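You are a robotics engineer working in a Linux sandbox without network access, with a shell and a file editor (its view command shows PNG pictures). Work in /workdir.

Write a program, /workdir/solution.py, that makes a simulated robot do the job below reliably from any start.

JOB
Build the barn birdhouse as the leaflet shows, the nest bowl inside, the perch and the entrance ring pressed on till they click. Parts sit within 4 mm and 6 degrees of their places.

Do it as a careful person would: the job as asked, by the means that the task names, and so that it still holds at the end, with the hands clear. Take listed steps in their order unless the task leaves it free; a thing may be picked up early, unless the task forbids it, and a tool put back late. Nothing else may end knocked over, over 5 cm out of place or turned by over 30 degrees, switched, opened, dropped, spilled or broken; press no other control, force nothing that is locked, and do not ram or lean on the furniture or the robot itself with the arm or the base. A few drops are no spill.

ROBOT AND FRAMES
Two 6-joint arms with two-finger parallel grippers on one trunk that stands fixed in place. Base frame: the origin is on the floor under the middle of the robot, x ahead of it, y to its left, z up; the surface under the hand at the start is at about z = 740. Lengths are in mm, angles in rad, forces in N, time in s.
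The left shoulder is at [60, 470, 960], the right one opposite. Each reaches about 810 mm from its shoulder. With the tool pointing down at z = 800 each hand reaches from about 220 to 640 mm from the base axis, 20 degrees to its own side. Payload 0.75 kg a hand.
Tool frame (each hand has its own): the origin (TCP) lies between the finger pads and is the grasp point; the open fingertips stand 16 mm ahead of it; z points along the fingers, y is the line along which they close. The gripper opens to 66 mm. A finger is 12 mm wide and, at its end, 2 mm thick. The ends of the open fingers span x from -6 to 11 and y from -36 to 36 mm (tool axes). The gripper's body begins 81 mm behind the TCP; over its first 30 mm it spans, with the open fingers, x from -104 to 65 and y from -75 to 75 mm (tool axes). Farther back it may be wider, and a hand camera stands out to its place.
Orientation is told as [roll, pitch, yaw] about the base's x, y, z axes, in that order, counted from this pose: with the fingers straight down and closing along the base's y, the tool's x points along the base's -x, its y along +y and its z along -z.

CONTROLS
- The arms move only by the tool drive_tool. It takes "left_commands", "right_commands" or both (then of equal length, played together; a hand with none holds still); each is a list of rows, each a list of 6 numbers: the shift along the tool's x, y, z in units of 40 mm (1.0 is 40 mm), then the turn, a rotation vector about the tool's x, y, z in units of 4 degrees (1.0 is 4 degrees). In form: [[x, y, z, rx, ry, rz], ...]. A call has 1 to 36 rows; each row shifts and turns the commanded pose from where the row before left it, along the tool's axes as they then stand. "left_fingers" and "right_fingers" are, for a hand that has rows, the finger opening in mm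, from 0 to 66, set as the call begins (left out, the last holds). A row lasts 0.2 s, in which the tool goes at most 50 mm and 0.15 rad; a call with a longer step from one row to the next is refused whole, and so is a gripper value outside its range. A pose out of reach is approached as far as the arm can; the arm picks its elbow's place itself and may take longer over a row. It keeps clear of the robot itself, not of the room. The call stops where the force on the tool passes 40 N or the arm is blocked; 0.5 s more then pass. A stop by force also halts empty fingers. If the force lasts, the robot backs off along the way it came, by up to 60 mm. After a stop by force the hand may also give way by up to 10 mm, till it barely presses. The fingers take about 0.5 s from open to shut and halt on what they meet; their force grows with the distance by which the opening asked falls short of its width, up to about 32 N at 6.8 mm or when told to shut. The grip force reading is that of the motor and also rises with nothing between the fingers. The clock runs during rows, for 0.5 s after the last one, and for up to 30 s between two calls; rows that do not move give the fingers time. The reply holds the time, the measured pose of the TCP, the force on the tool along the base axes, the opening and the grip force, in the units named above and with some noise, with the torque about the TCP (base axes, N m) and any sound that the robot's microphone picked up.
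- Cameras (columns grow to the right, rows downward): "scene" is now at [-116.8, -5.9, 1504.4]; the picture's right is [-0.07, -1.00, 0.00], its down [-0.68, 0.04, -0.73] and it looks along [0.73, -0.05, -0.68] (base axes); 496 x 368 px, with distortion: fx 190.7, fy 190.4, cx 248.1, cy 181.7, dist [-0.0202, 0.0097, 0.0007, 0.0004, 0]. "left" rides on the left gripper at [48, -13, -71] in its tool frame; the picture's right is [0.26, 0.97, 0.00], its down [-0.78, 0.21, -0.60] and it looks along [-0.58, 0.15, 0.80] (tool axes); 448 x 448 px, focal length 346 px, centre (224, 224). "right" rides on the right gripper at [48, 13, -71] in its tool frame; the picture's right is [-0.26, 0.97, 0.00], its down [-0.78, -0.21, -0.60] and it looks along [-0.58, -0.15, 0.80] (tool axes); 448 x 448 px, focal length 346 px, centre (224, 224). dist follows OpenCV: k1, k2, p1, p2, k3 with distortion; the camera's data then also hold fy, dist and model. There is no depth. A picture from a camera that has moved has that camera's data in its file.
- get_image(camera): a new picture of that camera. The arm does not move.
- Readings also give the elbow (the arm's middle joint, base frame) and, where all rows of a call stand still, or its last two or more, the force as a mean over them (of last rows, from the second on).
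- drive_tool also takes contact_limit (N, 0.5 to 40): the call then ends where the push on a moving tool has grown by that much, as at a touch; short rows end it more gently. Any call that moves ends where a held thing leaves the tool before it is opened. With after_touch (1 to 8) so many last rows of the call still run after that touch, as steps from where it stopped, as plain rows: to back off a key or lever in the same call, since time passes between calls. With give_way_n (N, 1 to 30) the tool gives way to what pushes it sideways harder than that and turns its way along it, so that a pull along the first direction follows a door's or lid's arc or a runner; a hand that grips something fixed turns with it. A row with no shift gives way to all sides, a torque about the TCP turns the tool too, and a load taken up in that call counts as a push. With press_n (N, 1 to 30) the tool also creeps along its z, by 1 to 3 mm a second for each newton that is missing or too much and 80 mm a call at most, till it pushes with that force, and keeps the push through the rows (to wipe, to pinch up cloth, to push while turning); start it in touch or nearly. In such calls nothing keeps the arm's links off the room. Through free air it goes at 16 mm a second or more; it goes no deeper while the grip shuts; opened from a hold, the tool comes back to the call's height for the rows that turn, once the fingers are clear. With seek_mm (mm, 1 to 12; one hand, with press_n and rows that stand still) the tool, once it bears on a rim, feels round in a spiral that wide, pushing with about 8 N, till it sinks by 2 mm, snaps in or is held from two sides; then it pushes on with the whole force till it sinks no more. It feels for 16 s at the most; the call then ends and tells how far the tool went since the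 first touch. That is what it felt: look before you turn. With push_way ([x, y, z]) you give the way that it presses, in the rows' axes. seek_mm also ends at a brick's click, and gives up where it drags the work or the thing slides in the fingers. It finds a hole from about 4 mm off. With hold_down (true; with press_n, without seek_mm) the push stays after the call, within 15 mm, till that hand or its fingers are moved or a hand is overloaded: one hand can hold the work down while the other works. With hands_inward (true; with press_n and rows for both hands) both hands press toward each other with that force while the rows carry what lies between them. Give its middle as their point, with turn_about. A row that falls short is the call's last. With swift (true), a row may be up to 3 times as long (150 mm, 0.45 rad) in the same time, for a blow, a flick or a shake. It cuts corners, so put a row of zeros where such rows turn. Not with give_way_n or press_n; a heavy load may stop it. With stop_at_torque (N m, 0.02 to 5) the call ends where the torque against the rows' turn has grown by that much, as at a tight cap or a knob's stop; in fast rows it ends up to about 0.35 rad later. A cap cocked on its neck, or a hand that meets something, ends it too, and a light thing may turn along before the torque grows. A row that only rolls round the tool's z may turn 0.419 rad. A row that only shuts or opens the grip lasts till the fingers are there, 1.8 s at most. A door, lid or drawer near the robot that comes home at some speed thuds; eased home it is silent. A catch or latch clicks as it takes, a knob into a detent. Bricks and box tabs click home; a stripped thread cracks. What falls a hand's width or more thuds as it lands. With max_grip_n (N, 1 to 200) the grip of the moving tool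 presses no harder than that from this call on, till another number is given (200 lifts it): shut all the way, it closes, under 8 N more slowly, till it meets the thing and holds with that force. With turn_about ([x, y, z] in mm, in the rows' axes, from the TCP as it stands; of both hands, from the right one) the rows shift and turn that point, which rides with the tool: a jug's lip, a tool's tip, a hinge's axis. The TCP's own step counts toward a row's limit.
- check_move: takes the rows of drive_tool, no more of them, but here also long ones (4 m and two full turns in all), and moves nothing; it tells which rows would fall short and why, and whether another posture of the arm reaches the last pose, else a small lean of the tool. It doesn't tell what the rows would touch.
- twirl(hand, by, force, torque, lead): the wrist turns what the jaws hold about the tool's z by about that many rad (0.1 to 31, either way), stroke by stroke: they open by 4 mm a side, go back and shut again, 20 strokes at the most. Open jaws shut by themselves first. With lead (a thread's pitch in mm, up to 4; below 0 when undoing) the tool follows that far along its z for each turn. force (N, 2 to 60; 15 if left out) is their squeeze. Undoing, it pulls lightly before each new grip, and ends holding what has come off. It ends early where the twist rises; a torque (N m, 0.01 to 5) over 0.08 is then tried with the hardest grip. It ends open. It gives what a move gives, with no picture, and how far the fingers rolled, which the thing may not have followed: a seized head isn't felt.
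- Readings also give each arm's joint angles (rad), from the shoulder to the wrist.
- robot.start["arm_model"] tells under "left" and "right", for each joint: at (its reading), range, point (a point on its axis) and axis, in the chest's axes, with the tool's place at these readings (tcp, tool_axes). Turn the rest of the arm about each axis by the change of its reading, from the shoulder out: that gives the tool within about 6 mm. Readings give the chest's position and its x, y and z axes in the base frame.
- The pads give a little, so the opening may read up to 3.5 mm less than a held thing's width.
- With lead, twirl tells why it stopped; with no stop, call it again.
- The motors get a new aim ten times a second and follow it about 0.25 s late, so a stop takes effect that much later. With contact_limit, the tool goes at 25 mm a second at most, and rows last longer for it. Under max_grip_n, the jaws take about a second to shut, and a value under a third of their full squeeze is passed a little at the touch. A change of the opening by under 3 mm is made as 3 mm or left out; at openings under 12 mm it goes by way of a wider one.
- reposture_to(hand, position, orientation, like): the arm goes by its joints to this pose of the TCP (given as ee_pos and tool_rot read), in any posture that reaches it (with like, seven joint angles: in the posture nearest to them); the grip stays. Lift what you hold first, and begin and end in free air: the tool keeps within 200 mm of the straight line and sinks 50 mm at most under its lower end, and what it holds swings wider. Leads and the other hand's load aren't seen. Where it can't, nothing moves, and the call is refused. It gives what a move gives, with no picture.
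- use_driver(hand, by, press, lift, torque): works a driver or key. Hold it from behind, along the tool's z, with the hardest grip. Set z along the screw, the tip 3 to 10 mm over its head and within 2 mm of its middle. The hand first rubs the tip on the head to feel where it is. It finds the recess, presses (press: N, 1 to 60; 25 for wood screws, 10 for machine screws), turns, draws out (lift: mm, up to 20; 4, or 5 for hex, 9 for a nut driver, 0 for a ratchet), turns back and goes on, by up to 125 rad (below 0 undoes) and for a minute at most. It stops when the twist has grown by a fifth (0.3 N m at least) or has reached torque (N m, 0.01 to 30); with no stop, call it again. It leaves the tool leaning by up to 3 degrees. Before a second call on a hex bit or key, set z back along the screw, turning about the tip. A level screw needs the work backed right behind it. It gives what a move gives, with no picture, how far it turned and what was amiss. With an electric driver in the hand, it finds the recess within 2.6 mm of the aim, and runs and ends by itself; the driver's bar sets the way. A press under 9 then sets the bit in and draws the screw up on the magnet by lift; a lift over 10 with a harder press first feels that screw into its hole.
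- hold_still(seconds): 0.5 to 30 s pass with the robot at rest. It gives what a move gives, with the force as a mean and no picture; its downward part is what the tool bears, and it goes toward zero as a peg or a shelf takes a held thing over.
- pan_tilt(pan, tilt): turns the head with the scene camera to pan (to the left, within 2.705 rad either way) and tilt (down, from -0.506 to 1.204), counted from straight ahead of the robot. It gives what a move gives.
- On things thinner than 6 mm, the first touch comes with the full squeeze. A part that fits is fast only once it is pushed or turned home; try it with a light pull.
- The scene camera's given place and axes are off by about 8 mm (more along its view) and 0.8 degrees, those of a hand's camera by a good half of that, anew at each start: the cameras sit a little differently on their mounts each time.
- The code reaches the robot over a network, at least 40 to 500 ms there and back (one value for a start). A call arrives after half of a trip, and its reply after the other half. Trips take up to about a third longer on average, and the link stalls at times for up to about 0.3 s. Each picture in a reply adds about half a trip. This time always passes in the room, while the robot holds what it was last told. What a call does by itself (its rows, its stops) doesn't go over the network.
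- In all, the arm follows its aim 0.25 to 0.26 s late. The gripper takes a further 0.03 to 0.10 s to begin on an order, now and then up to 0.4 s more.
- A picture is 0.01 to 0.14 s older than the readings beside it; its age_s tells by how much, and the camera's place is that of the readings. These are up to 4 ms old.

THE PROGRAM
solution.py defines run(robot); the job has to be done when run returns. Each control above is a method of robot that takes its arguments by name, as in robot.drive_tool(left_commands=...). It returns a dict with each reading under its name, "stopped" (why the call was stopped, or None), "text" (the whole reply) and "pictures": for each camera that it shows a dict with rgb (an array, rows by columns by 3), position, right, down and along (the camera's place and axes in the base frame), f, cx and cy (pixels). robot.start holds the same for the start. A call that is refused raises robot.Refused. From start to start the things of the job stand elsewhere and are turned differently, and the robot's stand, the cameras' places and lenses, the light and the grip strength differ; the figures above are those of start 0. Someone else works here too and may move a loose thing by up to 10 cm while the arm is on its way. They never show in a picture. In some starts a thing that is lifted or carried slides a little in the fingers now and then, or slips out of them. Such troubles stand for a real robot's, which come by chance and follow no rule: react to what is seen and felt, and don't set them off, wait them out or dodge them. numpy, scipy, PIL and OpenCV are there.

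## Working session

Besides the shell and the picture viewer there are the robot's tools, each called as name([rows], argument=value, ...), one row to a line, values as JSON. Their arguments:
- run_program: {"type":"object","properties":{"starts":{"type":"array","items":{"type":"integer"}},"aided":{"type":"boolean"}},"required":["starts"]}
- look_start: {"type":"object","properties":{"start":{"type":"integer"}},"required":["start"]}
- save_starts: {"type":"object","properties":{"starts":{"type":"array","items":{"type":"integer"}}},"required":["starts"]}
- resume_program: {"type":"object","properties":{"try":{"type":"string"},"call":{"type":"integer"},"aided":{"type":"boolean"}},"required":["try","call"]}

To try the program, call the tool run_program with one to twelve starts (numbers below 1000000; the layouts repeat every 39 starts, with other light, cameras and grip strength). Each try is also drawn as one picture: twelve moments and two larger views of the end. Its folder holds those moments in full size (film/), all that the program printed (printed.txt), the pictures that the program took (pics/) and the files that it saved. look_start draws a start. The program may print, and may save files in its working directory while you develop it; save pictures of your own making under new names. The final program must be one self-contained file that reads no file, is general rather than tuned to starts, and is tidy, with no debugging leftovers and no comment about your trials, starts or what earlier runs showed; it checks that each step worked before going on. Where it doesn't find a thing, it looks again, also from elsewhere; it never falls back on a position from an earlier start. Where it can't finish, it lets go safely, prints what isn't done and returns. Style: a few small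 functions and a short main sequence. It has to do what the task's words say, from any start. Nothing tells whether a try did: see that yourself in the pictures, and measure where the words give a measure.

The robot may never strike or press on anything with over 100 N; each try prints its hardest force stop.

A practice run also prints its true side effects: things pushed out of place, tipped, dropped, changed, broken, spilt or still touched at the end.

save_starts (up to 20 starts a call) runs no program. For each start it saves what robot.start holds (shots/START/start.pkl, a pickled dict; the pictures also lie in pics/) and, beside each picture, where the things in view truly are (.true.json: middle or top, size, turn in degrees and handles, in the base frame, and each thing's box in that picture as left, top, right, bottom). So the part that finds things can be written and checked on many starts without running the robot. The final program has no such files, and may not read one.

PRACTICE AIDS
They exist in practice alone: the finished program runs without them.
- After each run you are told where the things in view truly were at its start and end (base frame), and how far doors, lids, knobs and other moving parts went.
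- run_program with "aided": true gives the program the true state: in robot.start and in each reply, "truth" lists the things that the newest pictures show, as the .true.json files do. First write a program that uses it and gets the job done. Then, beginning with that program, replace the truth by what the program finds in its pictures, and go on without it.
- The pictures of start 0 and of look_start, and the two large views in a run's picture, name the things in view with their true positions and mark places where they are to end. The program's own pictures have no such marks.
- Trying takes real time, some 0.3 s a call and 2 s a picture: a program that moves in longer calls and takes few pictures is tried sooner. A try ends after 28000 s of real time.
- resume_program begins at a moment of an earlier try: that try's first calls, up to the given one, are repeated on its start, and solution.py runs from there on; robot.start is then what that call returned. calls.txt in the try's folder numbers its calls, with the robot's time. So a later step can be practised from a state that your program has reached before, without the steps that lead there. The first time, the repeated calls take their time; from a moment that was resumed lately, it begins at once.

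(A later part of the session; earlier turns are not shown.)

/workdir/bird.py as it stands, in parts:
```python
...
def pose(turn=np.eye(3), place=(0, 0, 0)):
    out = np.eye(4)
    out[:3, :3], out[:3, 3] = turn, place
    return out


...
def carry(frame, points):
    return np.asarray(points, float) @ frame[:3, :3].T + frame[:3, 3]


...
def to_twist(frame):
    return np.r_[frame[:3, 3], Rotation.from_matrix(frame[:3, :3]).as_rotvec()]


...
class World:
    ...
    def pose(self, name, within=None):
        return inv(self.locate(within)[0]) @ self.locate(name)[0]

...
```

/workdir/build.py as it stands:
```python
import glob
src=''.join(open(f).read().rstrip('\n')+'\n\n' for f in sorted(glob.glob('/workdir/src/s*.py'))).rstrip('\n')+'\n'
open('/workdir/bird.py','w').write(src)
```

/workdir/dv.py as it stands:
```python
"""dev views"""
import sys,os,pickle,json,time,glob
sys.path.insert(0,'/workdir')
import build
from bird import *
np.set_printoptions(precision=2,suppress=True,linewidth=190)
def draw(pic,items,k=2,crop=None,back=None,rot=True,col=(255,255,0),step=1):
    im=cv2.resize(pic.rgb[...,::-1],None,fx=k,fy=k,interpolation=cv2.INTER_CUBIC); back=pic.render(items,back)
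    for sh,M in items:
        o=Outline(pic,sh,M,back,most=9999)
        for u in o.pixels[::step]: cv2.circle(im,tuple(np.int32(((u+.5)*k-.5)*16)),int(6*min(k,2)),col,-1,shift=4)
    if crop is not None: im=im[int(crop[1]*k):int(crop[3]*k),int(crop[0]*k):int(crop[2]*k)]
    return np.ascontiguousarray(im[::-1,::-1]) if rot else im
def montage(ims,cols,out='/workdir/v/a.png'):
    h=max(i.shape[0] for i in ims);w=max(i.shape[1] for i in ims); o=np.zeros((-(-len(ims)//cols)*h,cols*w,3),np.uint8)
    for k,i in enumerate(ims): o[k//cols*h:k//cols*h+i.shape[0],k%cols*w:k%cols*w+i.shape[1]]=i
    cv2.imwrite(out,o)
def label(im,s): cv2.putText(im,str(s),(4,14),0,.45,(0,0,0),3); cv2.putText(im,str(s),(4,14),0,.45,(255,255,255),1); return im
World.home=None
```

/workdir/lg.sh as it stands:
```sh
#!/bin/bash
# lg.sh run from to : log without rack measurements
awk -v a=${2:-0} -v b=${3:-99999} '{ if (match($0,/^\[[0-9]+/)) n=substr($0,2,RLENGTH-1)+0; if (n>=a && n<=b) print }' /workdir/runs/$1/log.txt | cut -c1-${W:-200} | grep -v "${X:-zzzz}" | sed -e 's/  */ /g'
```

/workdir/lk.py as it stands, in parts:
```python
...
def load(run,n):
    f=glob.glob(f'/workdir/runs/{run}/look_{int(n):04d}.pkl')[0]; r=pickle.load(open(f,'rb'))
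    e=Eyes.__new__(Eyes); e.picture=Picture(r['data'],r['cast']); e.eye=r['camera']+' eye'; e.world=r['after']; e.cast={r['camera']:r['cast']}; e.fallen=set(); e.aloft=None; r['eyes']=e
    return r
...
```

```bash
cd /workdir && cat > t62.py <<'E'
from lk import *
np.set_printoptions(precision=1,suppress=True,linewidth=200)
run,a,b=sys.argv[1],int(sys.argv[2]),int(sys.argv[3])
for f in sorted(glob.glob(f'/workdir/runs/{run}/look_*.pkl')):
    n=int(f[-8:-4])
    if a<=n<=b:
        r=pickle.load(open(f,'rb')); w=r['after']
        print(n,r['camera'][0],'floor',to_twist(w.pose('floor'))[:2],'top',np.array([carry(w.pose(g,'floor'),Z*NOTCH)[1]-y for g,y in zip(GABLES,(54,-54))]),'foot',np.array([w.pose(g,'floor')[1:3,3]-[y,0] for g,y in zip(GABLES,(54,-54))]).ravel(),'beam',w.pose('beam','floor')[:3,3],[x[0] for x in r['fits'] if x[2] and 'gable' in x[0]])
E
python t62.py 057_start406 560 690; python t62.py 053_start391 500 640; ./lg.sh 053_start391 500 640 | grep "nudge\|TROUBLE\|slide"
```

```text
565 l floor [362.   14.8] top [ 0.7 -0.6] foot [-0.2 -0.5  0.2  0.3] beam [  0.5  -0.9 122.5] ['flower gable', 'front gable']
566 r floor [362.1  14.8] top [ 0.7 -0.6] foot [-0.2 -0.5  0.3  0.3] beam [  0.5  -0.9 122.5] []
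568 l floor [362.   14.4] top [ 1.5 -0.8] foot [-0.2 -0.5  0.3  0.2] beam [  0.5  -1.3 122.5] ['flower gable', 'front gable']
569 r floor [362.   14.5] top [ 1.4 -0.8] foot [-0.2 -0.5  0.4  0.3] beam [  0.5  -1.4 122.5] ['front gable']
575 l floor [362.6  15. ] top [ 0.8 -1.4] foot [-0.4  0.2 -0.1  0.3] beam [  0.1  -2.  122.5] ['flower gable']
579 r floor [362.6  15. ] top [ 0.8 -1.4] foot [-0.4  0.2 -0.1  0.3] beam [  0.1  -2.  122.5] []
590 l floor [361.9  14.9] top [ 0.1 -7. ] foot [-0.9 -0.2 -0.5 -0. ] beam [ -0.    0.  123.5] ['flower gable', 'front gable']
591 r floor [362.  15.] top [ 0.3 -6.4] foot [-0.8  0.4 -0.3  0.4] beam [ -0.    0.  123.5] ['flower gable', 'front gable']
594 l floor [361.1  15. ] top [ 0.4 -6.6] foot [-1.   0.2 -0.4  0.2] beam [ -0.   -0.  123.5] ['flower gable', 'front gable']
595 r floor [361.1  15. ] top [ 0.4 -6.6] foot [-1.   0.2 -0.4  0.2] beam [  0.    0.  123.5] []
602 l floor [362.1  15.1] top [ 0.1 -7. ] foot [-1.1  0.1 -0.4  0.3] beam [  0.   -0.  123.5] ['flower gable', 'front gable']
603 r floor [362.2  15. ] top [ 0.3 -6.8] foot [-1.   0.1 -0.4  0.3] beam [  0.   -0.  123.5] []
605 l floor [362.2  15. ] top [ 0.7 -6.5] foot [-1.2 -0.1 -0.4  0.3] beam [  0.3  -6.9 123.3] ['flower gable', 'front gable']
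606 r floor [362.2  15.1] top [ 0.7 -6.3] foot [-1.2 -0.1 -0.3  0.6] beam [  0.3  -6.9 123.3] ['front gable']
615 l floor [362.3  15.1] top [ 0.6 -6.2] foot [-1.1 -0.2 -0.3  0.5] beam [  0.4  -6.8 123.2] ['flower gable', 'front gable']
616 r floor [362.3  15.1] top [ 0.7 -6.1] foot [-1.1 -0.2 -0.3  0.5] beam [  0.4  -6.7 123.2] ['front gable']
621 r floor [362.3  15.1] top [ 0.7 -6.1] foot [-1.1 -0.2 -0.3  0.5] beam [  0.4  -6.7 123.2] []
626 r floor [362.3  15.1] top [ 0.7 -6.1] foot [-1.1 -0.2 -0.3  0.5] beam [  0.4  -6.7 123.2] []
633 r floor [362.3  15.1] top [ 0.7 -6.1] foot [-1.1 -0.2 -0.3  0.5] beam [  0.4  -6.7 123.2] []
636 l floor [362.6  15.1] top [ 0.6 -6.3] foot [-1.2 -0.  -0.3  0.5] beam [  0.2  -6.9 123.3] ['flower gable']
640 r floor [362.6  15.1] top [ 0.6 -6.3] foot [-1.2 -0.  -0.3  0.5] beam [  0.2  -6.9 123.3] []
650 l floor [362.4  15. ] top [0.  0.2] foot [ 0.   0.  -0.1  0. ] beam [  0.   -0.  123.5] ['front gable']
651 r floor [362.6  15.2] top [4.8 0.3] foot [ 0.3  0.4 -0.1  0.2] beam [  0.    0.  123.5] ['flower gable', 'front gable']
655 l floor [362.9  15.7] top [ 5.6 -0.2] foot [ 0.3  0.2 -0.5  0.2] beam [  0.    0.  123.5] ['flower gable']
659 r floor [362.9  15.7] top [ 5.6 -0.2] foot [ 0.3  0.2 -0.5  0.2] beam [  0.    0.  123.5] []
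670 r floor [362.9  15.7] top [-0.  0.] foot [-0. -0.  0. -0.] beam [  0.   -0.  123.5] []
674 r floor [362.9  15.7] top [0. 0.] foot [0. 0. 0. 0.] beam [  0.   -0.  123.5] []
680 r floor [362.9  15.7] top [ 0. -0.] foot [ 0.  0. -0.  0.] beam [ -0.    0.  123.5] []
683 l floor [362.7  16.4] top [-1.  -1.4] foot [ 0.6 -0.1 -0.3 -0. ] beam [  0.    0.  123.5] ['flower gable', 'front gable']
684 r floor [362.8  16. ] top [-0.6 -0.7] foot [ 0.7  0.2 -0.6  0.2] beam [  0.    0.  123.5] ['flower gable', 'front gable']
687 l floor [362.9  16.4] top [-1.1 -1.4] foot [ 0.8 -0.  -0.7  0.1] beam [  0.    0.  123.5] ['flower gable', 'front gable']
688 r floor [362.9  16.4] top [-1.1 -1.4] foot [ 0.8 -0.  -0.7  0.1] beam [  0.    0.  123.5] []
500 r floor [360.5  14.1] top [ 0.7 -6.5] foot [-0.6 -0.3 -0.5  0.1] beam [  0.    0.  123.5] ['front gable']
503 l floor [360.7  13.9] top [ 0.9 -6.4] foot [-0.7 -0.3 -0.5  0.2] beam [  0.5  -6.7 123.3] ['flower gable', 'front gable']
504 r floor [360.7  13.9] top [ 0.9 -6.4] foot [-0.7 -0.3 -0.5  0.2] beam [  0.5  -6.7 123.3] []
513 l floor [360.6  14. ] top [ 0.8 -6.4] foot [-0.9 -0.3 -0.5  0.1] beam [  0.6  -6.7 123.2] ['flower gable', 'front gable']
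514 r floor [360.6  14. ] top [ 0.8 -6.4] foot [-0.9 -0.3 -0.5  0.1] beam [  0.6  -6.7 123.2] []
516 l floor [360.6  14. ] top [ 1.  -6.3] foot [-0.9 -0.3 -0.5  0.1] beam [  0.6  -6.6 123.2] ['flower gable', 'front gable']
517 r floor [360.7  14. ] top [ 0.9 -5.9] foot [-1.  -0.4 -0.1  0.4] beam [  0.6  -6.7 123.2] ['front gable']
523 l floor [360.6  14. ] top [ 1.2 -5.8] foot [-1.  -0.4 -0.2  0.3] beam [  0.5  -6.2 123.2] ['flower gable', 'front gable']
524 r floor [360.6  14. ] top [ 1.2 -5.8] foot [-1.  -0.4 -0.2  0.3] beam [  0.5  -6.2 123.2] []
529 r floor [360.6  14. ] top [ 1.2 -5.8] foot [-1.  -0.4 -0.2  0.3] beam [  0.5  -6.2 123.2] []
533 r floor [360.6  14. ] top [ 1.2 -5.8] foot [-1.  -0.4 -0.2  0.3] beam [  0.5  -6.2 123.2] []
540 r floor [360.6  14. ] top [ 1.2 -5.8] foot [-1.  -0.4 -0.2  0.3] beam [  0.5  -6.2 123.2] []
543 l floor [360.7  14.1] top [ 1.  -5.9] foot [-1.1 -0.  -0.2  0.2] beam [  0.4  -6.4 123.2] ['flower gable']
549 r floor [360.7  14.1] top [ 1.  -5.9] foot [-1.1 -0.  -0.2  0.2] beam [  0.4  -6.4 123.2] []
559 l floor [360.7  13.9] top [0.3 0.1] foot [-0.5 -0.2 -0.  -0. ] beam [  0.4   1.3 123.1] ['flower gable', 'front gable']
560 r floor [360.7  13.9] top [0.3 0.4] foot [-0.5 -0.2 -0.   0. ] beam [  0.4   1.3 123.1] ['front gable']
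563 l floor [360.8  13.8] top [0.5 0.1] foot [-0.7 -0.2 -0.1 -0. ] beam [  0.5   1.3 123.1] ['flower gable', 'front gable']
564 r floor [360.8  13.8] top [0.4 0.2] foot [-0.8 -0.2  0.2 -0. ] beam [  0.5   1.3 123.1] ['front gable']
572 l floor [360.9  13.8] top [0.3 0. ] foot [-0.9 -0.4  0.1 -0.1] beam [  0.5   1.2 123.1] ['flower gable', 'front gable']
573 r floor [360.9  13.8] top [0.2 0.2] foot [-0.9 -0.4  0.   0.1] beam [  0.5   1.1 123. ] ['front gable']
575 l floor [360.8  13.7] top [ 0.1 -0.5] foot [-1.  -0.4 -0.   0.1] beam [  0.4   0.8 123.1] ['flower gable', 'front gable']
576 r floor [360.8  13.8] top [ 0.  -0.4] foot [-1.  -0.4  0.1  0.1] beam [  0.4   0.8 123.1] ['front gable']
579 l floor [360.8  13.8] top [ 0.2 -0.3] foot [-1.1 -0.5  0.   0.1] beam [  0.3   1.  123.1] ['flower gable', 'front gable']
580 r floor [360.7  13.8] top [ 0.1 -0.3] foot [-1.1 -0.5  0.2  0. ] beam [  0.4   0.9 123.1] ['front gable']
583 r floor [360.7  13.8] top [ 0.1 -0.3] foot [-1.1 -0.5  0.2  0. ] beam [  0.4   0.9 123.1] []
585 r floor [360.7  13.8] top [ 0.1 -0.3] foot [-1.1 -0.5  0.2  0. ] beam [  0.4   0.9 123.1] []
590 r floor [360.7  13.8] top [ 0.1 -0.3] foot [-1.1 -0.5  0.2  0. ] beam [  0.4   0.9 123.1] []
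593 l floor [361.3  13.9] top [ 0.1 -0.7] foot [-0.9 -0.4 -0.1 -0. ] beam [ -0.1   0.5 122.8] ['front gable']
594 r floor [361.4  13.8] top [ 0.1 -0.5] foot [-0.9 -0.4 -0.2  0.1] beam [ -0.1   0.5 122.8] ['front gable']
599 l floor [361.3  14. ] top [-0.1 -0.4] foot [-0.1 -0.2 -0.3  0. ] beam [ -0.2   0.5 122.9] ['flower gable', 'front gable']
600 r floor [361.3  13.9] top [-0.1 -0.6] foot [-0.1 -0.2 -0.4 -0. ] beam [ -0.2   0.5 122.9] ['front gable']
605 l floor [361.3  14. ] top [-0.3 -0.7] foot [-0.1 -0.2 -0.4 -0. ] beam [ -0.3   0.2 122.9] ['flower gable', 'front gable']
606 r floor [361.3  14. ] top [-0.3 -0.7] foot [-0.1 -0.2 -0.3 -0. ] beam [ -0.3   0.2 122.9] []
608 l floor [361.4  14.1] top [0.3 0.2] foot [ 0.2 -0.1 -0.3 -0.1] beam [ -0.2   1.  123. ] ['flower gable', 'front gable']
609 r floor [361.4  14.1] top [0.3 0.2] foot [ 0.2 -0.1 -0.3 -0.1] beam [ -0.2   1.  123. ] []
612 l floor [361.4  14. ] top [ 0.1 -1.1] foot [ 0.4 -0.  -0.3 -0.2] beam [ -0.2  -0.5 123.1] ['flower gable', 'front gable']
613 r floor [361.4  14. ] top [ 0.1 -1. ] foot [ 0.4 -0.  -0.3 -0.2] beam [ -0.2  -0.5 123.1] []
616 l floor [361.4  14. ] top [ 0.1 -1. ] foot [ 0.4 -0.  -0.3 -0.2] beam [ -0.2  -0.5 123.1] []
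618 l floor [361.4  14. ] top [ 0.1 -1. ] foot [ 0.4 -0.  -0.3 -0.2] beam [ -0.2  -0.5 123.1] []
626 l floor [361.4  14. ] top [ 0.1 -1. ] foot [ 0.4 -0.  -0.3 -0.2] beam [ -0.2  -0.5 123.1] []
629 r floor [360.5  13.7] top [ 0.2 -1.2] foot [ 0.3 -0.1 -0.2 -0.1] beam [  0.   -0.9 122.8] ['flower gable', 'front gable']
630 l floor [360.9  14.1] top [ 0.3 -1.3] foot [ 0.3 -0.2 -0.2 -0.5] beam [  0.3  -0.4 122.3] ['flower gable', 'front gable']
633 r floor [360.7  14. ] top [ 0.  -1.2] foot [ 0.2 -0.1 -0.1 -0.4] beam [  0.2  -0.4 122.4] ['flower gable', 'front gable']
634 l floor [361.   14.2] top [ 0.6 -1.2] foot [ 0.2 -0.4 -0.1 -0.6] beam [  0.2  -0.1 122.2] ['flower gable', 'front gable']
[512 1049s] slide [-0.61 0.16 0.44 -0.06 1.11 -0.3 ] -0.6
[522 1062s] slide [-0.13 -0.35 0.02 -0.25 1.11 -0.34] -0.3
[526 1066s] TROUBLE the first panel does not go in
[553 1130s] nudge left [ 0.84 -0.03 -0.22] [ 0.83 -0.44 0.09]
[554 1133s] nudge right [ 1.62 0.49 -2.27] [ 0.58 0.91 -1.22]
[571 1165s] slide [ 0.02 0.49 -2.89 -0.56 1.32 -0.2 ] 2.3
[574 1169s] slide [ 0.62 -0.91 -10.99 -0.15 0.31 -0.45] 10.8
[604 1224s] slide [-0.13 -0.79 -4.21 -0.43 -1.15 -0.03] 3.7
[607 1228s] slide [ 0.42 1.69 -10.93 0.11 -0.03 -0.06] 10.8
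[640 1289s] slide [ 0.2 -1.87 -0.57 -1.04 -0.46 -0.17] 0.5
```

```bash
cd /workdir && cat solution.py && ls && wc -l src/*.py && cat final.py
```

```text
import sys; sys.path.insert(0,'/workdir')
from devrun import *
def run(robot):
    whole(robot)
__pycache__
an13.py
an22.py
an25.py
an25b.py
bird.py
build.py
dev.py
devrun.py
dropper.py
dv.py
e1.py
e2.py
e3.py
e4.py
ed.py
ev.sh
final.py
final_solution.py
gb.py
gt.py
kin.py
ld.py
lg.sh
lk.py
mem.sh
p0.txt
p1.txt
pd.py
pics
plan39.py
pushes.py
refit.py
ro.sh
rp.py
runs
shapes0.py
shots
sl.py
solution.py
src
src_c10
src_c11a
src_c12
src_c13
src_c14
src_c15
src_c16
src_c5
src_c6
src_c7
src_c8
src_c9
st.py
start0
t1.py
t10.py
t11.py
t12.py
t13.py
t14.py
t15.py
t16.py
t17.py
t18.py
t19.py
t2.py
t20.py
t21.py
t22.py
t23.py
t24.py
t25.py
t26.py
t27.py
t28.py
t29.py
t3.py
t30.py
t31.py
t32.py
t33.py
t34.py
t35.py
t36.py
t37.py
t38.py
t39.py
t4.py
t40.py
t41.py
t42.py
t43.py
t44.py
t45.py
t46.py
t47.py
t48.py
t49.py
t5.py
t50.py
t51.py
t52.py
t53.py
t54.py
t55.py
t56.py
t57.py
t58.py
t59.py
t6.py
t60.py
t61.py
t62.py
t7.py
t8.py
t9.py
tab.py
tab2.py
tr.py
tries.py
tune.py
up.py
v
vis0.py
whole.py
wrapper.py
    89 src/s1_geometry.py
   230 src/s2_shapes.py
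   227 src/s3_vision.py
    73 src/s4_kinematics.py
   151 src/s5_world.py
   257 src/s6_arm.py
   233 src/s7_eyes.py
   335 src/s8_plan.py
   174 src/s9_scout.py
   714 src/sa_build.py
    15 src/sb_main.py
  2498 total
"""bird.py -> final_solution.py without the dev logging"""
import ast,re,build
src=open('/workdir/bird.py').read()
src=re.sub(r'\n    def report\(self, tag\):\n.*\n','',src)
src=re.sub(r'return log\(.*\n','return\n',src)
src=re.sub(r'\n *(log\(|self\.report\(|self\.last, self\.scale =).*','',src)
src=src.replace('fitting = self.f = Fitting','fitting = Fitting')
src=re.sub(r'(\S)\n\n(# -{20,})',r'\1\n\n\n\2',src)
src=re.sub(r'(\S)\n\n(def run\()',r'\1\n\n\n\2',src)
ast.parse(src); assert not re.search(r'(?<![.\w])log\((?!red|blue)',src)
open('/workdir/final_solution.py','w').write(src); print(len(src.splitlines()),'lines; longest',max(map(len,src.splitlines())))
```

```bash
cd /workdir && python build.py && cp wrapper.py solution.py && df -h . | tail -1 && ls runs | tail -5
```

```text
/dev/vda        252G   49G   33G  60% /
057_start403
057_start404
057_start405
057_start406
057_start407
```

run_program(starts=[408,409,410,411,412,413,414,415,416,417,418,419])

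```text
start 408: the program ran to its end; ended at 1491 s after 724 calls; force stops 0; side effects: none; picture: runs/058_start408/film.png
truly, at the start (base frame, mm): birdhouse floor middle [404.0, -129.0, 759.0], turned 89.0 degrees; nest bowl middle [561.0, -225.0, 763.0], turned 56.0 degrees; front gable middle [574.0, 50.0, 820.0], turned -90.0 degrees; flower gable middle [579.0, 195.0, 820.0], turned -90.0 degrees; window wall middle [479.0, 192.0, 804.0], turned -90.0 degrees; roof panel middle [578.0, -385.0, 783.0], turned -159.0 degrees; window wall middle [478.0, 48.0, 804.0], turned -90.0 degrees; roof panel middle [508.0, -385.0, 783.0], turned -159.0 degrees; ridge beam middle [426.0, 93.0, 765.0], turned 17.0 degrees; wooden cupola middle [534.0, 257.0, 763.0], turned -119.0 degrees; cupola roof middle [627.0, 142.0, 757.0], turned 33.0 degrees; rooster vane middle [423.0, -331.0, 772.0], turned -90.0 degrees; entrance ring middle [271.0, -184.0, 751.0], turned -80.0 degrees; wooden perch middle [461.0, -439.0, 752.0], turned 28.0 degrees; birdhouse project board middle [448.0, -130.0, 749.0], turned -90.0 degrees
truly, at the end (base frame, mm): birdhouse floor middle [353.0, -2.0, 759.0], turned -1.0 degrees; front gable middle [352.0, -51.0, 833.0], turned -1.0 degrees; flower gable middle [354.0, 62.0, 833.0], turned -1.0 degrees; roof panel middle [310.0, 8.0, 890.0], turned 179.0 degrees; window wall middle [299.0, 8.0, 817.0], turned -91.0 degrees; roof panel middle [396.0, 7.0, 890.0], turned -1.0 degrees; ridge beam middle [353.0, 8.0, 910.0], turned -1.0 degrees; wooden cupola middle [353.0, 8.0, 936.0], turned 89.0 degrees; cupola roof middle [354.0, 8.0, 958.0], turned -1.0 degrees; rooster vane middle [355.0, 8.0, 984.0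], turned -1.0 degrees
ring: there is no room to press the ring on
ring: there is no room to press the ring on
ALL DONE []

start 409: the program ran to its end; ended at 1374 s after 621 calls; force stops 0; side effects: none; picture: runs/058_start409/film.png
truly, at the start (base frame, mm): birdhouse floor middle [486.0, -89.0, 759.0], turned 179.0 degrees; nest bowl middle [370.0, -241.0, 763.0], turned 21.0 degrees; front gable middle [575.0, 110.0, 820.0], turned -90.0 degrees; flower gable middle [580.0, 255.0, 820.0], turned -90.0 degrees; window wall middle [480.0, 252.0, 804.0], turned -90.0 degrees; roof panel middle [580.0, -325.0, 783.0], turned -175.0 degrees; window wall middle [480.0, 108.0, 804.0], turned -90.0 degrees; roof panel middle [510.0, -325.0, 783.0], turned -175.0 degrees; ridge beam middle [430.0, 136.0, 765.0], turned -16.0 degrees; wooden cupola middle [384.0, 276.0, 763.0], turned -147.0 degrees; cupola roof middle [316.0, -120.0, 758.0], turned -178.0 degrees; rooster vane middle [425.0, -272.0, 772.0], turned -90.0 degrees; entrance ring middle [271.0, -368.0, 750.0], turned 13.0 degrees; wooden perch middle [484.0, -437.0, 752.0], turned -161.0 degrees; birdhouse project board middle [450.0, -70.0, 749.0], turned -90.0 degrees; birdhouse leaflet middle [747.0, -164.0, 873.0], turned -88.0 degrees
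truly, at the end (base frame, mm): birdhouse floor middle [340.0, 7.0, 759.0], turned -2.0 degrees; front gable middle [339.0, -42.0, 833.0], turned -1.0 degrees; flower gable middle [342.0, 71.0, 833.0], turned -2.0 degrees; roof panel middle [298.0, 18.0, 890.0], turned 179.0 degrees; window wall middle [287.0, 18.0, 817.0], turned -92.0 degrees; roof panel middle [384.0, 15.0, 890.0], turned -1.0 degrees; ridge beam middle [341.0, 17.0, 910.0], turned -1.0 degrees; wooden cupola middle [341.0, 17.0, 936.0], turned -2.0 degrees; cupola roof middle [341.0, 17.0, 958.0], turned 178.0 degrees; rooster vane middle [343.0, 17.0, 984.0], turned -2.0 degrees
ALL DONE []

start 410: the program ran to its end; ended at 1680 s after 701 calls; force stops 1, the hardest at 40 N; side effects: none; picture: runs/058_start410/film.png
truly, at the start (base frame, mm): birdhouse floor middle [544.0, 14.0, 759.0], turned -91.0 degrees; nest bowl middle [390.0, -130.0, 763.0], turned -90.0 degrees; front gable middle [625.0, 210.0, 820.0], turned -90.0 degrees; flower gable middle [630.0, 355.0, 820.0], turned -90.0 degrees; window wall middle [530.0, 352.0, 804.0], turned -90.0 degrees; roof panel middle [630.0, -225.0, 783.0], turned -174.0 degrees; window wall middle [530.0, 208.0, 804.0], turned -90.0 degrees; roof panel middle [560.0, -225.0, 783.0], turned -174.0 degrees; ridge beam middle [377.0, 171.0, 765.0], turned -87.0 degrees; wooden cupola middle [479.0, 394.0, 763.0], turned 178.0 degrees; cupola roof middle [383.0, 281.0, 758.0], turned 85.0 degrees; rooster vane middle [475.0, -171.0, 772.0], turned -90.0 degrees; entrance ring middle [358.0, -319.0, 752.0], turned -35.0 degrees; wooden perch middle [475.0, -375.0, 751.0], turned -17.0 degrees; birdhouse project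 board middle [500.0, 30.0, 749.0], turned -90.0 degrees
truly, at the end (base frame, mm): birdhouse floor middle [404.0, -1.0, 759.0], turned 0.0 degrees; front gable middle [404.0, -49.0, 833.0], turned 0.0 degrees; flower gable middle [404.0, 64.0, 833.0], turned 0.0 degrees; roof panel middle [361.0, 10.0, 890.0], turned -180.0 degrees; window wall middle [350.0, 9.0, 817.0], turned -90.0 degrees; roof panel middle [447.0, 9.0, 890.0], turned 0.0 degrees; ridge beam middle [404.0, 11.0, 910.0], turned -180.0 degrees; wooden cupola middle [404.0, 11.0, 936.0], turned 1.0 degrees; cupola roof middle [405.0, 11.0, 958.0], turned -179.0 degrees; rooster vane middle [406.0, 11.0, 984.0], turned 1.0 degrees
floor: the way to the floor is blocked
ALL DONE []

start 411: the program ran to its end; ended at 1753 s after 716 calls; force stops 0; side effects: none; picture: runs/058_start411/film.png
truly, at the start (base frame, mm): birdhouse floor middle [562.0, -175.0, 759.0], turned -108.0 degrees; nest bowl middle [457.0, -7.0, 763.0], turned 94.0 degrees; front gable middle [625.0, 60.0, 820.0], turned -90.0 degrees; flower gable middle [630.0, 205.0, 820.0], turned -90.0 degrees; window wall middle [530.0, 202.0, 804.0], turned -90.0 degrees; roof panel middle [630.0, -375.0, 783.0], turned -179.0 degrees; window wall middle [530.0, 58.0, 804.0], turned -90.0 degrees; roof panel middle [560.0, -375.0, 783.0], turned -179.0 degrees; ridge beam middle [297.0, 140.0, 747.0], turned -177.0 degrees; wooden cupola middle [578.0, 294.0, 761.0], turned -3.0 degrees; cupola roof middle [322.0, 17.0, 757.0], turned -27.0 degrees; rooster vane middle [475.0, -322.0, 772.0], turned -90.0 degrees; entrance ring middle [422.0, -370.0, 752.0], turned -94.0 degrees; wooden perch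 middle [511.0, -492.0, 752.0], turned 169.0 degrees; birdhouse project board middle [500.0, -120.0, 749.0], turned -90.0 degrees
truly, at the end (base frame, mm): birdhouse floor middle [392.0, -1.0, 759.0], turned -3.0 degrees; front gable middle [390.0, -50.0, 833.0], turned -3.0 degrees; flower gable middle [395.0, 63.0, 833.0], turned -3.0 degrees; roof panel middle [349.0, 11.0, 890.0], turned 177.0 degrees; window wall middle [338.0, 12.0, 817.0], turned -93.0 degrees; roof panel middle [436.0, 7.0, 890.0], turned -3.0 degrees; ridge beam middle [392.0, 10.0, 910.0], turned 177.0 degrees; wooden cupola middle [393.0, 10.0, 936.0], turned 178.0 degrees; cupola roof middle [393.0, 10.0, 958.0], turned 178.0 degrees; rooster vane middle [394.0, 10.0, 984.0], turned -2.0 degrees
cupola: the cupola is not where it was
ALL DONE []

start 412: the program ran to its end; ended at 1579 s after 642 calls; force stops 0; side effects: none; picture: runs/058_start412/film.png
truly, at the start (base frame, mm): birdhouse floor middle [564.0, -114.0, 759.0], turned 42.0 degrees; nest bowl middle [387.0, -129.0, 763.0], turned 20.0 degrees; front gable middle [625.0, 110.0, 820.0], turned -90.0 degrees; flower gable middle [630.0, 255.0, 820.0], turned -90.0 degrees; window wall middle [530.0, 252.0, 804.0], turned -90.0 degrees; roof panel middle [630.0, -325.0, 783.0], turned -177.0 degrees; window wall middle [530.0, 108.0, 804.0], turned -90.0 degrees; roof panel middle [560.0, -325.0, 783.0], turned -177.0 degrees; ridge beam middle [445.0, 112.0, 765.0], turned 2.0 degrees; wooden cupola middle [447.0, 255.0, 763.0], turned -25.0 degrees; cupola roof middle [489.0, 169.0, 758.0], turned 93.0 degrees; rooster vane middle [475.0, -271.0, 772.0], turned -90.0 degrees;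 entrance ring middle [418.0, -317.0, 752.0], turned -176.0 degrees; wooden perch middle [527.0, -365.0, 752.0], turned -35.0 degrees; birdhouse project board middle [500.0, -70.0, 749.0], turned -90.0 degrees
truly, at the end (base frame, mm): birdhouse floor middle [374.0, 7.0, 759.0], turned 0.0 degrees; front gable middle [375.0, -42.0, 833.0], turned 0.0 degrees; flower gable middle [374.0, 71.0, 833.0], turned 0.0 degrees; roof panel middle [331.0, 17.0, 890.0], turned -180.0 degrees; window wall middle [320.0, 16.0, 817.0], turned -90.0 degrees; roof panel middle [417.0, 17.0, 890.0], turned 0.0 degrees; ridge beam middle [375.0, 17.0, 910.0], turned 0.0 degrees; wooden cupola middle [375.0, 17.0, 936.0], turned 0.0 degrees; cupola roof middle [375.0, 17.0, 958.0], turned -180.0 degrees; rooster vane middle [377.0, 17.0, 984.0], turned 0.0 degrees
ALL DONE []

start 413: the program ran to its end; ended at 1366 s after 655 calls; force stops 0; side effects: none; picture: runs/058_start413/film.png
truly, at the start (base frame, mm): birdhouse floor middle [571.0, 44.0, 759.0], turned -80.0 degrees; nest bowl middle [408.0, -149.0, 763.0], turned 77.0 degrees; front gable middle [625.0, 210.0, 820.0], turned -90.0 degrees; flower gable middle [630.0, 355.0, 820.0], turned -90.0 degrees; window wall middle [530.0, 352.0, 804.0], turned -90.0 degrees; roof panel middle [630.0, -225.0, 783.0], turned -173.0 degrees; window wall middle [530.0, 208.0, 804.0], turned -90.0 degrees; roof panel middle [560.0, -225.0, 783.0], turned -173.0 degrees; ridge beam middle [424.0, 230.0, 765.0], turned 86.0 degrees; wooden cupola middle [452.0, 384.0, 763.0], turned -121.0 degrees; cupola roof middle [372.0, 158.0, 758.0], turned 18.0 degrees; rooster vane middle [475.0, -171.0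, 772.0], turned -90.0 degrees; entrance ring middle [390.0, -220.0, 752.0], turned -90.0 degrees; wooden perch middle [384.0, -346.0, 752.0], turned -41.0 degrees; birdhouse project board middle [500.0, 30.0, 749.0], turned -90.0 degrees
truly, at the end (base frame, mm): birdhouse floor middle [402.0, -1.0, 759.0], turned 1.0 degrees; front gable middle [403.0, -50.0, 833.0], turned 1.0 degrees; flower gable middle [401.0, 63.0, 833.0], turned 1.0 degrees; roof panel middle [359.0, 8.0, 890.0], turned -179.0 degrees; window wall middle [348.0, 8.0, 817.0], turned -89.0 degrees; roof panel middle [445.0, 9.0, 890.0], turned 1.0 degrees; ridge beam middle [402.0, 9.0, 910.0], turned 1.0 degrees; wooden cupola middle [402.0, 9.0, 936.0], turned -89.0 degrees; cupola roof middle [402.0, 9.0, 958.0], turned 2.0 degrees; rooster vane middle [404.0, 9.0, 984.0], turned 2.0 degrees
ALL DONE []

start 414: the program ran to its end; ended at 1295 s after 644 calls; force stops 0; side effects: none; picture: runs/058_start414/film.png
truly, at the start (base frame, mm): birdhouse floor middle [420.0, 30.0, 759.0], turned -90.0 degrees; nest bowl middle [370.0, -94.0, 763.0], turned 87.0 degrees; front gable middle [575.0, 210.0, 820.0], turned -90.0 degrees; flower gable middle [580.0, 355.0, 820.0], turned -90.0 degrees; window wall middle [480.0, 352.0, 804.0], turned -90.0 degrees; roof panel middle [580.0, -225.0, 783.0], turned -160.0 degrees; window wall middle [480.0, 208.0, 804.0], turned -90.0 degrees; roof panel middle [510.0, -225.0, 783.0], turned -160.0 degrees; ridge beam middle [418.0, 214.0, 765.0], turned 165.0 degrees; wooden cupola middle [435.0, 380.0, 763.0], turned -153.0 degrees; cupola roof middle [340.0, 237.0, 758.0], turned 30.0 degrees; rooster vane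 middle [425.0, -171.0, 772.0], turned -90.0 degrees; entrance ring middle [288.0, -255.0, 752.0], turned -67.0 degrees; wooden perch middle [378.0, -273.0, 752.0], turned -180.0 degrees; birdhouse project board middle [450.0, 30.0, 749.0], turned -90.0 degrees
truly, at the end (base frame, mm): birdhouse floor middle [352.0, -1.0, 759.0], turned -1.0 degrees; front gable middle [351.0, -49.0, 833.0], turned -1.0 degrees; flower gable middle [353.0, 64.0, 833.0], turned -1.0 degrees; roof panel middle [309.0, 10.0, 890.0], turned 179.0 degrees; window wall middle [298.0, 10.0, 817.0], turned -91.0 degrees; roof panel middle [395.0, 9.0, 890.0], turned -1.0 degrees; ridge beam middle [352.0, 11.0, 910.0], turned 179.0 degrees; wooden cupola middle [352.0, 11.0, 936.0], turned -90.0 degrees; cupola roof middle [352.0, 12.0, 958.0], turned 180.0 degrees; rooster vane middle [354.0, 12.0, 984.0], turned 0.0 degrees
ALL DONE []

start 415: the program ran to its end; ended at 1466 s after 754 calls; force stops 0; side effects: none; picture: runs/058_start415/film.png
truly, at the start (base frame, mm): birdhouse floor middle [471.0, -34.0, 759.0], turned -90.0 degrees; nest bowl middle [390.0, -180.0, 763.0], turned -90.0 degrees; front gable middle [625.0, 160.0, 820.0], turned -90.0 degrees; flower gable middle [630.0, 305.0, 820.0], turned -90.0 degrees; window wall middle [530.0, 302.0, 804.0], turned -90.0 degrees; roof panel middle [630.0, -275.0, 783.0], turned -166.0 degrees; window wall middle [530.0, 158.0, 804.0], turned -90.0 degrees; roof panel middle [560.0, -275.0, 783.0], turned -166.0 degrees; ridge beam middle [583.0, 167.0, 765.0], turned 9.0 degrees; wooden cupola middle [383.0, 318.0, 763.0], turned 8.0 degrees; cupola roof middle [347.0, 199.0, 758.0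], turned -72.0 degrees; rooster vane middle [475.0, -222.0, 772.0], turned -90.0 degrees; entrance ring middle [420.0, -268.0, 752.0], turned -7.0 degrees; birdhouse project board middle [500.0, -20.0, 749.0], turned -90.0 degrees
truly, at the end (base frame, mm): birdhouse floor middle [388.0, -4.0, 759.0], turned 1.0 degrees; front gable middle [389.0, -52.0, 833.0], turned 1.0 degrees; flower gable middle [387.0, 61.0, 833.0], turned 1.0 degrees; roof panel middle [345.0, 6.0, 890.0], turned -179.0 degrees; window wall middle [334.0, 5.0, 817.0], turned -89.0 degrees; roof panel middle [431.0, 7.0, 890.0], turned 1.0 degrees; ridge beam middle [388.0, 8.0, 910.0], turned 1.0 degrees; wooden cupola middle [389.0, 8.0, 936.0], turned 91.0 degrees; cupola roof middle [389.0, 8.0, 958.0], turned 1.0 degrees; rooster vane middle [390.0, 8.0, 984.0], turned 2.0 degrees
front gable: the way to the front gable is blocked
perch: the perch is not where it was
ALL DONE []

start 416: the program ran to its end; ended at 1321 s after 660 calls; force stops 0; side effects: none; picture: runs/058_start416/film.png
truly, at the start (base frame, mm): birdhouse floor middle [420.0, 30.0, 759.0], turned -90.0 degrees; nest bowl middle [340.0, -130.0, 763.0], turned -90.0 degrees; front gable middle [575.0, 210.0, 820.0], turned -90.0 degrees; flower gable middle [580.0, 355.0, 820.0], turned -90.0 degrees; window wall middle [480.0, 352.0, 804.0], turned -90.0 degrees; roof panel middle [580.0, -225.0, 783.0], turned -159.0 degrees; window wall middle [480.0, 208.0, 804.0], turned -90.0 degrees; roof panel middle [510.0, -225.0, 783.0], turned -159.0 degrees; ridge beam middle [401.0, 217.0, 765.0], turned 169.0 degrees; wooden cupola middle [387.0, 400.0, 763.0], turned -150.0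 degrees; cupola roof middle [432.0, 333.0, 758.0], turned -101.0 degrees; rooster vane middle [425.0, -171.0, 772.0], turned -90.0 degrees; entrance ring middle [284.0, -249.0, 752.0], turned 86.0 degrees; wooden perch middle [378.0, -309.0, 752.0], turned -46.0 degrees; birdhouse project board middle [450.0, 30.0, 749.0], turned -90.0 degrees
truly, at the end (base frame, mm): birdhouse floor middle [346.0, 2.0, 759.0], turned -1.0 degrees; front gable middle [345.0, -47.0, 833.0], turned -1.0 degrees; flower gable middle [348.0, 67.0, 833.0], turned -1.0 degrees; roof panel middle [303.0, 13.0, 890.0], turned 179.0 degrees; window wall middle [292.0, 14.0, 817.0], turned -91.0 degrees; roof panel middle [389.0, 11.0, 890.0], turned -1.0 degrees; ridge beam middle [346.0, 11.0, 910.0], turned 179.0 degrees; wooden cupola middle [346.0, 11.0, 936.0], turned 0.0 degrees; cupola roof middle [346.0, 12.0, 958.0], turned 1.0 degrees; rooster vane middle [348.0, 12.0, 984.0], turned 2.0 degrees
ALL DONE []

start 417: the program ran to its end; ended at 1346 s after 678 calls; force stops 0; side effects: none; picture: runs/058_start417/film.png
truly, at the start (base frame, mm): birdhouse floor middle [555.0, -19.0, 759.0], turned 11.0 degrees; nest bowl middle [405.0, -140.0, 763.0], turned 169.0 degrees; front gable middle [625.0, 160.0, 820.0], turned -90.0 degrees; flower gable middle [630.0, 305.0, 820.0], turned -90.0 degrees; window wall middle [530.0, 302.0, 804.0], turned -90.0 degrees; roof panel middle [630.0, -275.0, 783.0], turned -173.0 degrees; window wall middle [530.0, 158.0, 804.0], turned -90.0 degrees; roof panel middle [560.0, -275.0, 783.0], turned -173.0 degrees; ridge beam middle [428.0, 197.0, 765.0], turned 168.0 degrees; wooden cupola middle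 [438.0, 313.0, 763.0], turned 73.0 degrees; rooster vane middle [475.0, -222.0, 772.0], turned -90.0 degrees; entrance ring middle [325.0, -9.0, 751.0], turned 170.0 degrees; wooden perch middle [367.0, -321.0, 752.0], turned -10.0 degrees; birdhouse project board middle [500.0, -20.0, 749.0], turned -90.0 degrees
truly, at the end (base frame, mm): birdhouse floor middle [387.0, 3.0, 759.0], turned 2.0 degrees; front gable middle [389.0, -45.0, 833.0], turned 2.0 degrees; flower gable middle [385.0, 68.0, 833.0], turned 2.0 degrees; roof panel middle [344.0, 12.0, 890.0], turned -178.0 degrees; window wall middle [333.0, 12.0, 817.0], turned -88.0 degrees; roof panel middle [430.0, 15.0, 890.0], turned 2.0 degrees; ridge beam middle [387.0, 15.0, 910.0], turned -178.0 degrees; wooden cupola middle [387.0, 15.0, 936.0], turned -177.0 degrees; cupola roof middle [387.0, 15.0, 958.0], turned -176.0 degrees; rooster vane middle [388.0, 15.0, 984.0], turned 4.0 degrees
ALL DONE []

start 418: the program ran to its end; ended at 1498 s after 801 calls; force stops 0; side effects: none; picture: runs/058_start418/film.png
truly, at the start (base frame, mm): birdhouse floor middle [479.0, -102.0, 759.0], turned -17.0 degrees; nest bowl middle [336.0, -235.0, 763.0], turned -91.0 degrees; front gable middle [575.0, 102.0, 820.0], turned -91.0 degrees; flower gable middle [581.0, 247.0, 820.0], turned -91.0 degrees; window wall middle [481.0, 245.0, 804.0], turned -91.0 degrees; roof panel middle [575.0, -333.0, 783.0], turned -175.0 degrees; window wall middle [480.0, 101.0, 804.0], turned -91.0 degrees; roof panel middle [505.0, -332.0, 783.0], turned -175.0 degrees; ridge beam middle [426.0, 198.0, 765.0], turned -24.0 degrees; wooden cupola middle [363.0, 320.0, 763.0],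 turned 12.0 degrees; cupola roof middle [291.0, 44.0, 758.0], turned 128.0 degrees; rooster vane middle [420.0, -278.0, 772.0], turned -91.0 degrees; entrance ring middle [348.0, -349.0, 752.0], turned -60.0 degrees; wooden perch middle [336.0, -450.0, 752.0], turned -94.0 degrees; birdhouse project board middle [448.0, -77.0, 749.0], turned -91.0 degrees; birdhouse leaflet middle [757.0, -188.0, 873.0], turned -87.0 degrees
truly, at the end (base frame, mm): birdhouse floor middle [353.0, 2.0, 759.0], turned -1.0 degrees; front gable middle [352.0, -47.0, 833.0], turned -1.0 degrees; flower gable middle [354.0, 66.0, 833.0], turned -1.0 degrees; roof panel middle [310.0, 13.0, 890.0], turned 179.0 degrees; window wall middle [299.0, 13.0, 817.0], turned -91.0 degrees; roof panel middle [396.0, 11.0, 890.0], turned -1.0 degrees; ridge beam middle [353.0, 11.0, 910.0], turned -1.0 degrees; wooden cupola middle [353.0, 11.0, 936.0], turned 89.0 degrees; cupola roof middle [352.0, 11.0, 958.0], turned 179.0 degrees; rooster vane middle [354.0, 11.0, 984.0], turned -1.0 degrees
ALL DONE []

start 419: the program ran to its end; ended at 1363 s after 681 calls; force stops 1, the hardest at 44 N; side effects: none; picture: runs/058_start419/film.png
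truly, at the start (base frame, mm): birdhouse floor middle [401.0, -71.0, 759.0], turned -165.0 degrees; nest bowl middle [390.0, -280.0, 763.0], turned -90.0 degrees; front gable middle [625.0, 60.0, 820.0], turned -90.0 degrees; flower gable middle [630.0, 205.0, 820.0], turned -90.0 degrees; window wall middle [530.0, 202.0, 804.0], turned -90.0 degrees; roof panel middle [630.0, -375.0, 783.0], turned -38.0 degrees; window wall middle [530.0, 58.0, 804.0], turned -90.0 degrees; roof panel middle [560.0, -375.0, 783.0], turned -38.0 degrees; ridge beam middle [440.0, 130.0, 765.0], turned 0.0 degrees; wooden cupola middle [385.0, 278.0, 763.0], turned -153.0 degrees; cupola roof middle [581.0, 171.0, 758.0], turned 16.0 degrees; rooster vane middle [475.0, -322.0, 772.0], turned -90.0 degrees; entrance ring middle [328.0, -371.0, 752.0], turned 119.0 degrees; wooden perch middle [431.0, -450.0, 752.0], turned -169.0 degrees; birdhouse project board middle [500.0, -120.0, 749.0], turned -90.0 degrees
truly, at the end (base frame, mm): birdhouse floor middle [391.0, 6.0, 759.0], turned -2.0 degrees; front gable middle [390.0, -43.0, 833.0], turned -1.0 degrees; flower gable middle [392.0, 70.0, 833.0], turned -2.0 degrees; roof panel middle [348.0, 17.0, 890.0], turned 179.0 degrees; window wall middle [337.0, 17.0, 817.0], turned -92.0 degrees; roof panel middle [434.0, 15.0, 890.0], turned -1.0 degrees; ridge beam middle [391.0, 17.0, 910.0], turned -2.0 degrees; wooden cupola middle [391.0, 17.0, 936.0], turned -2.0 degrees; cupola roof middle [391.0, 17.0, 958.0], turned -2.0 degrees; rooster vane middle [392.0, 17.0, 984.0], turned -2.0 degrees
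cupola: the cupola is not where it was
ALL DONE []
```

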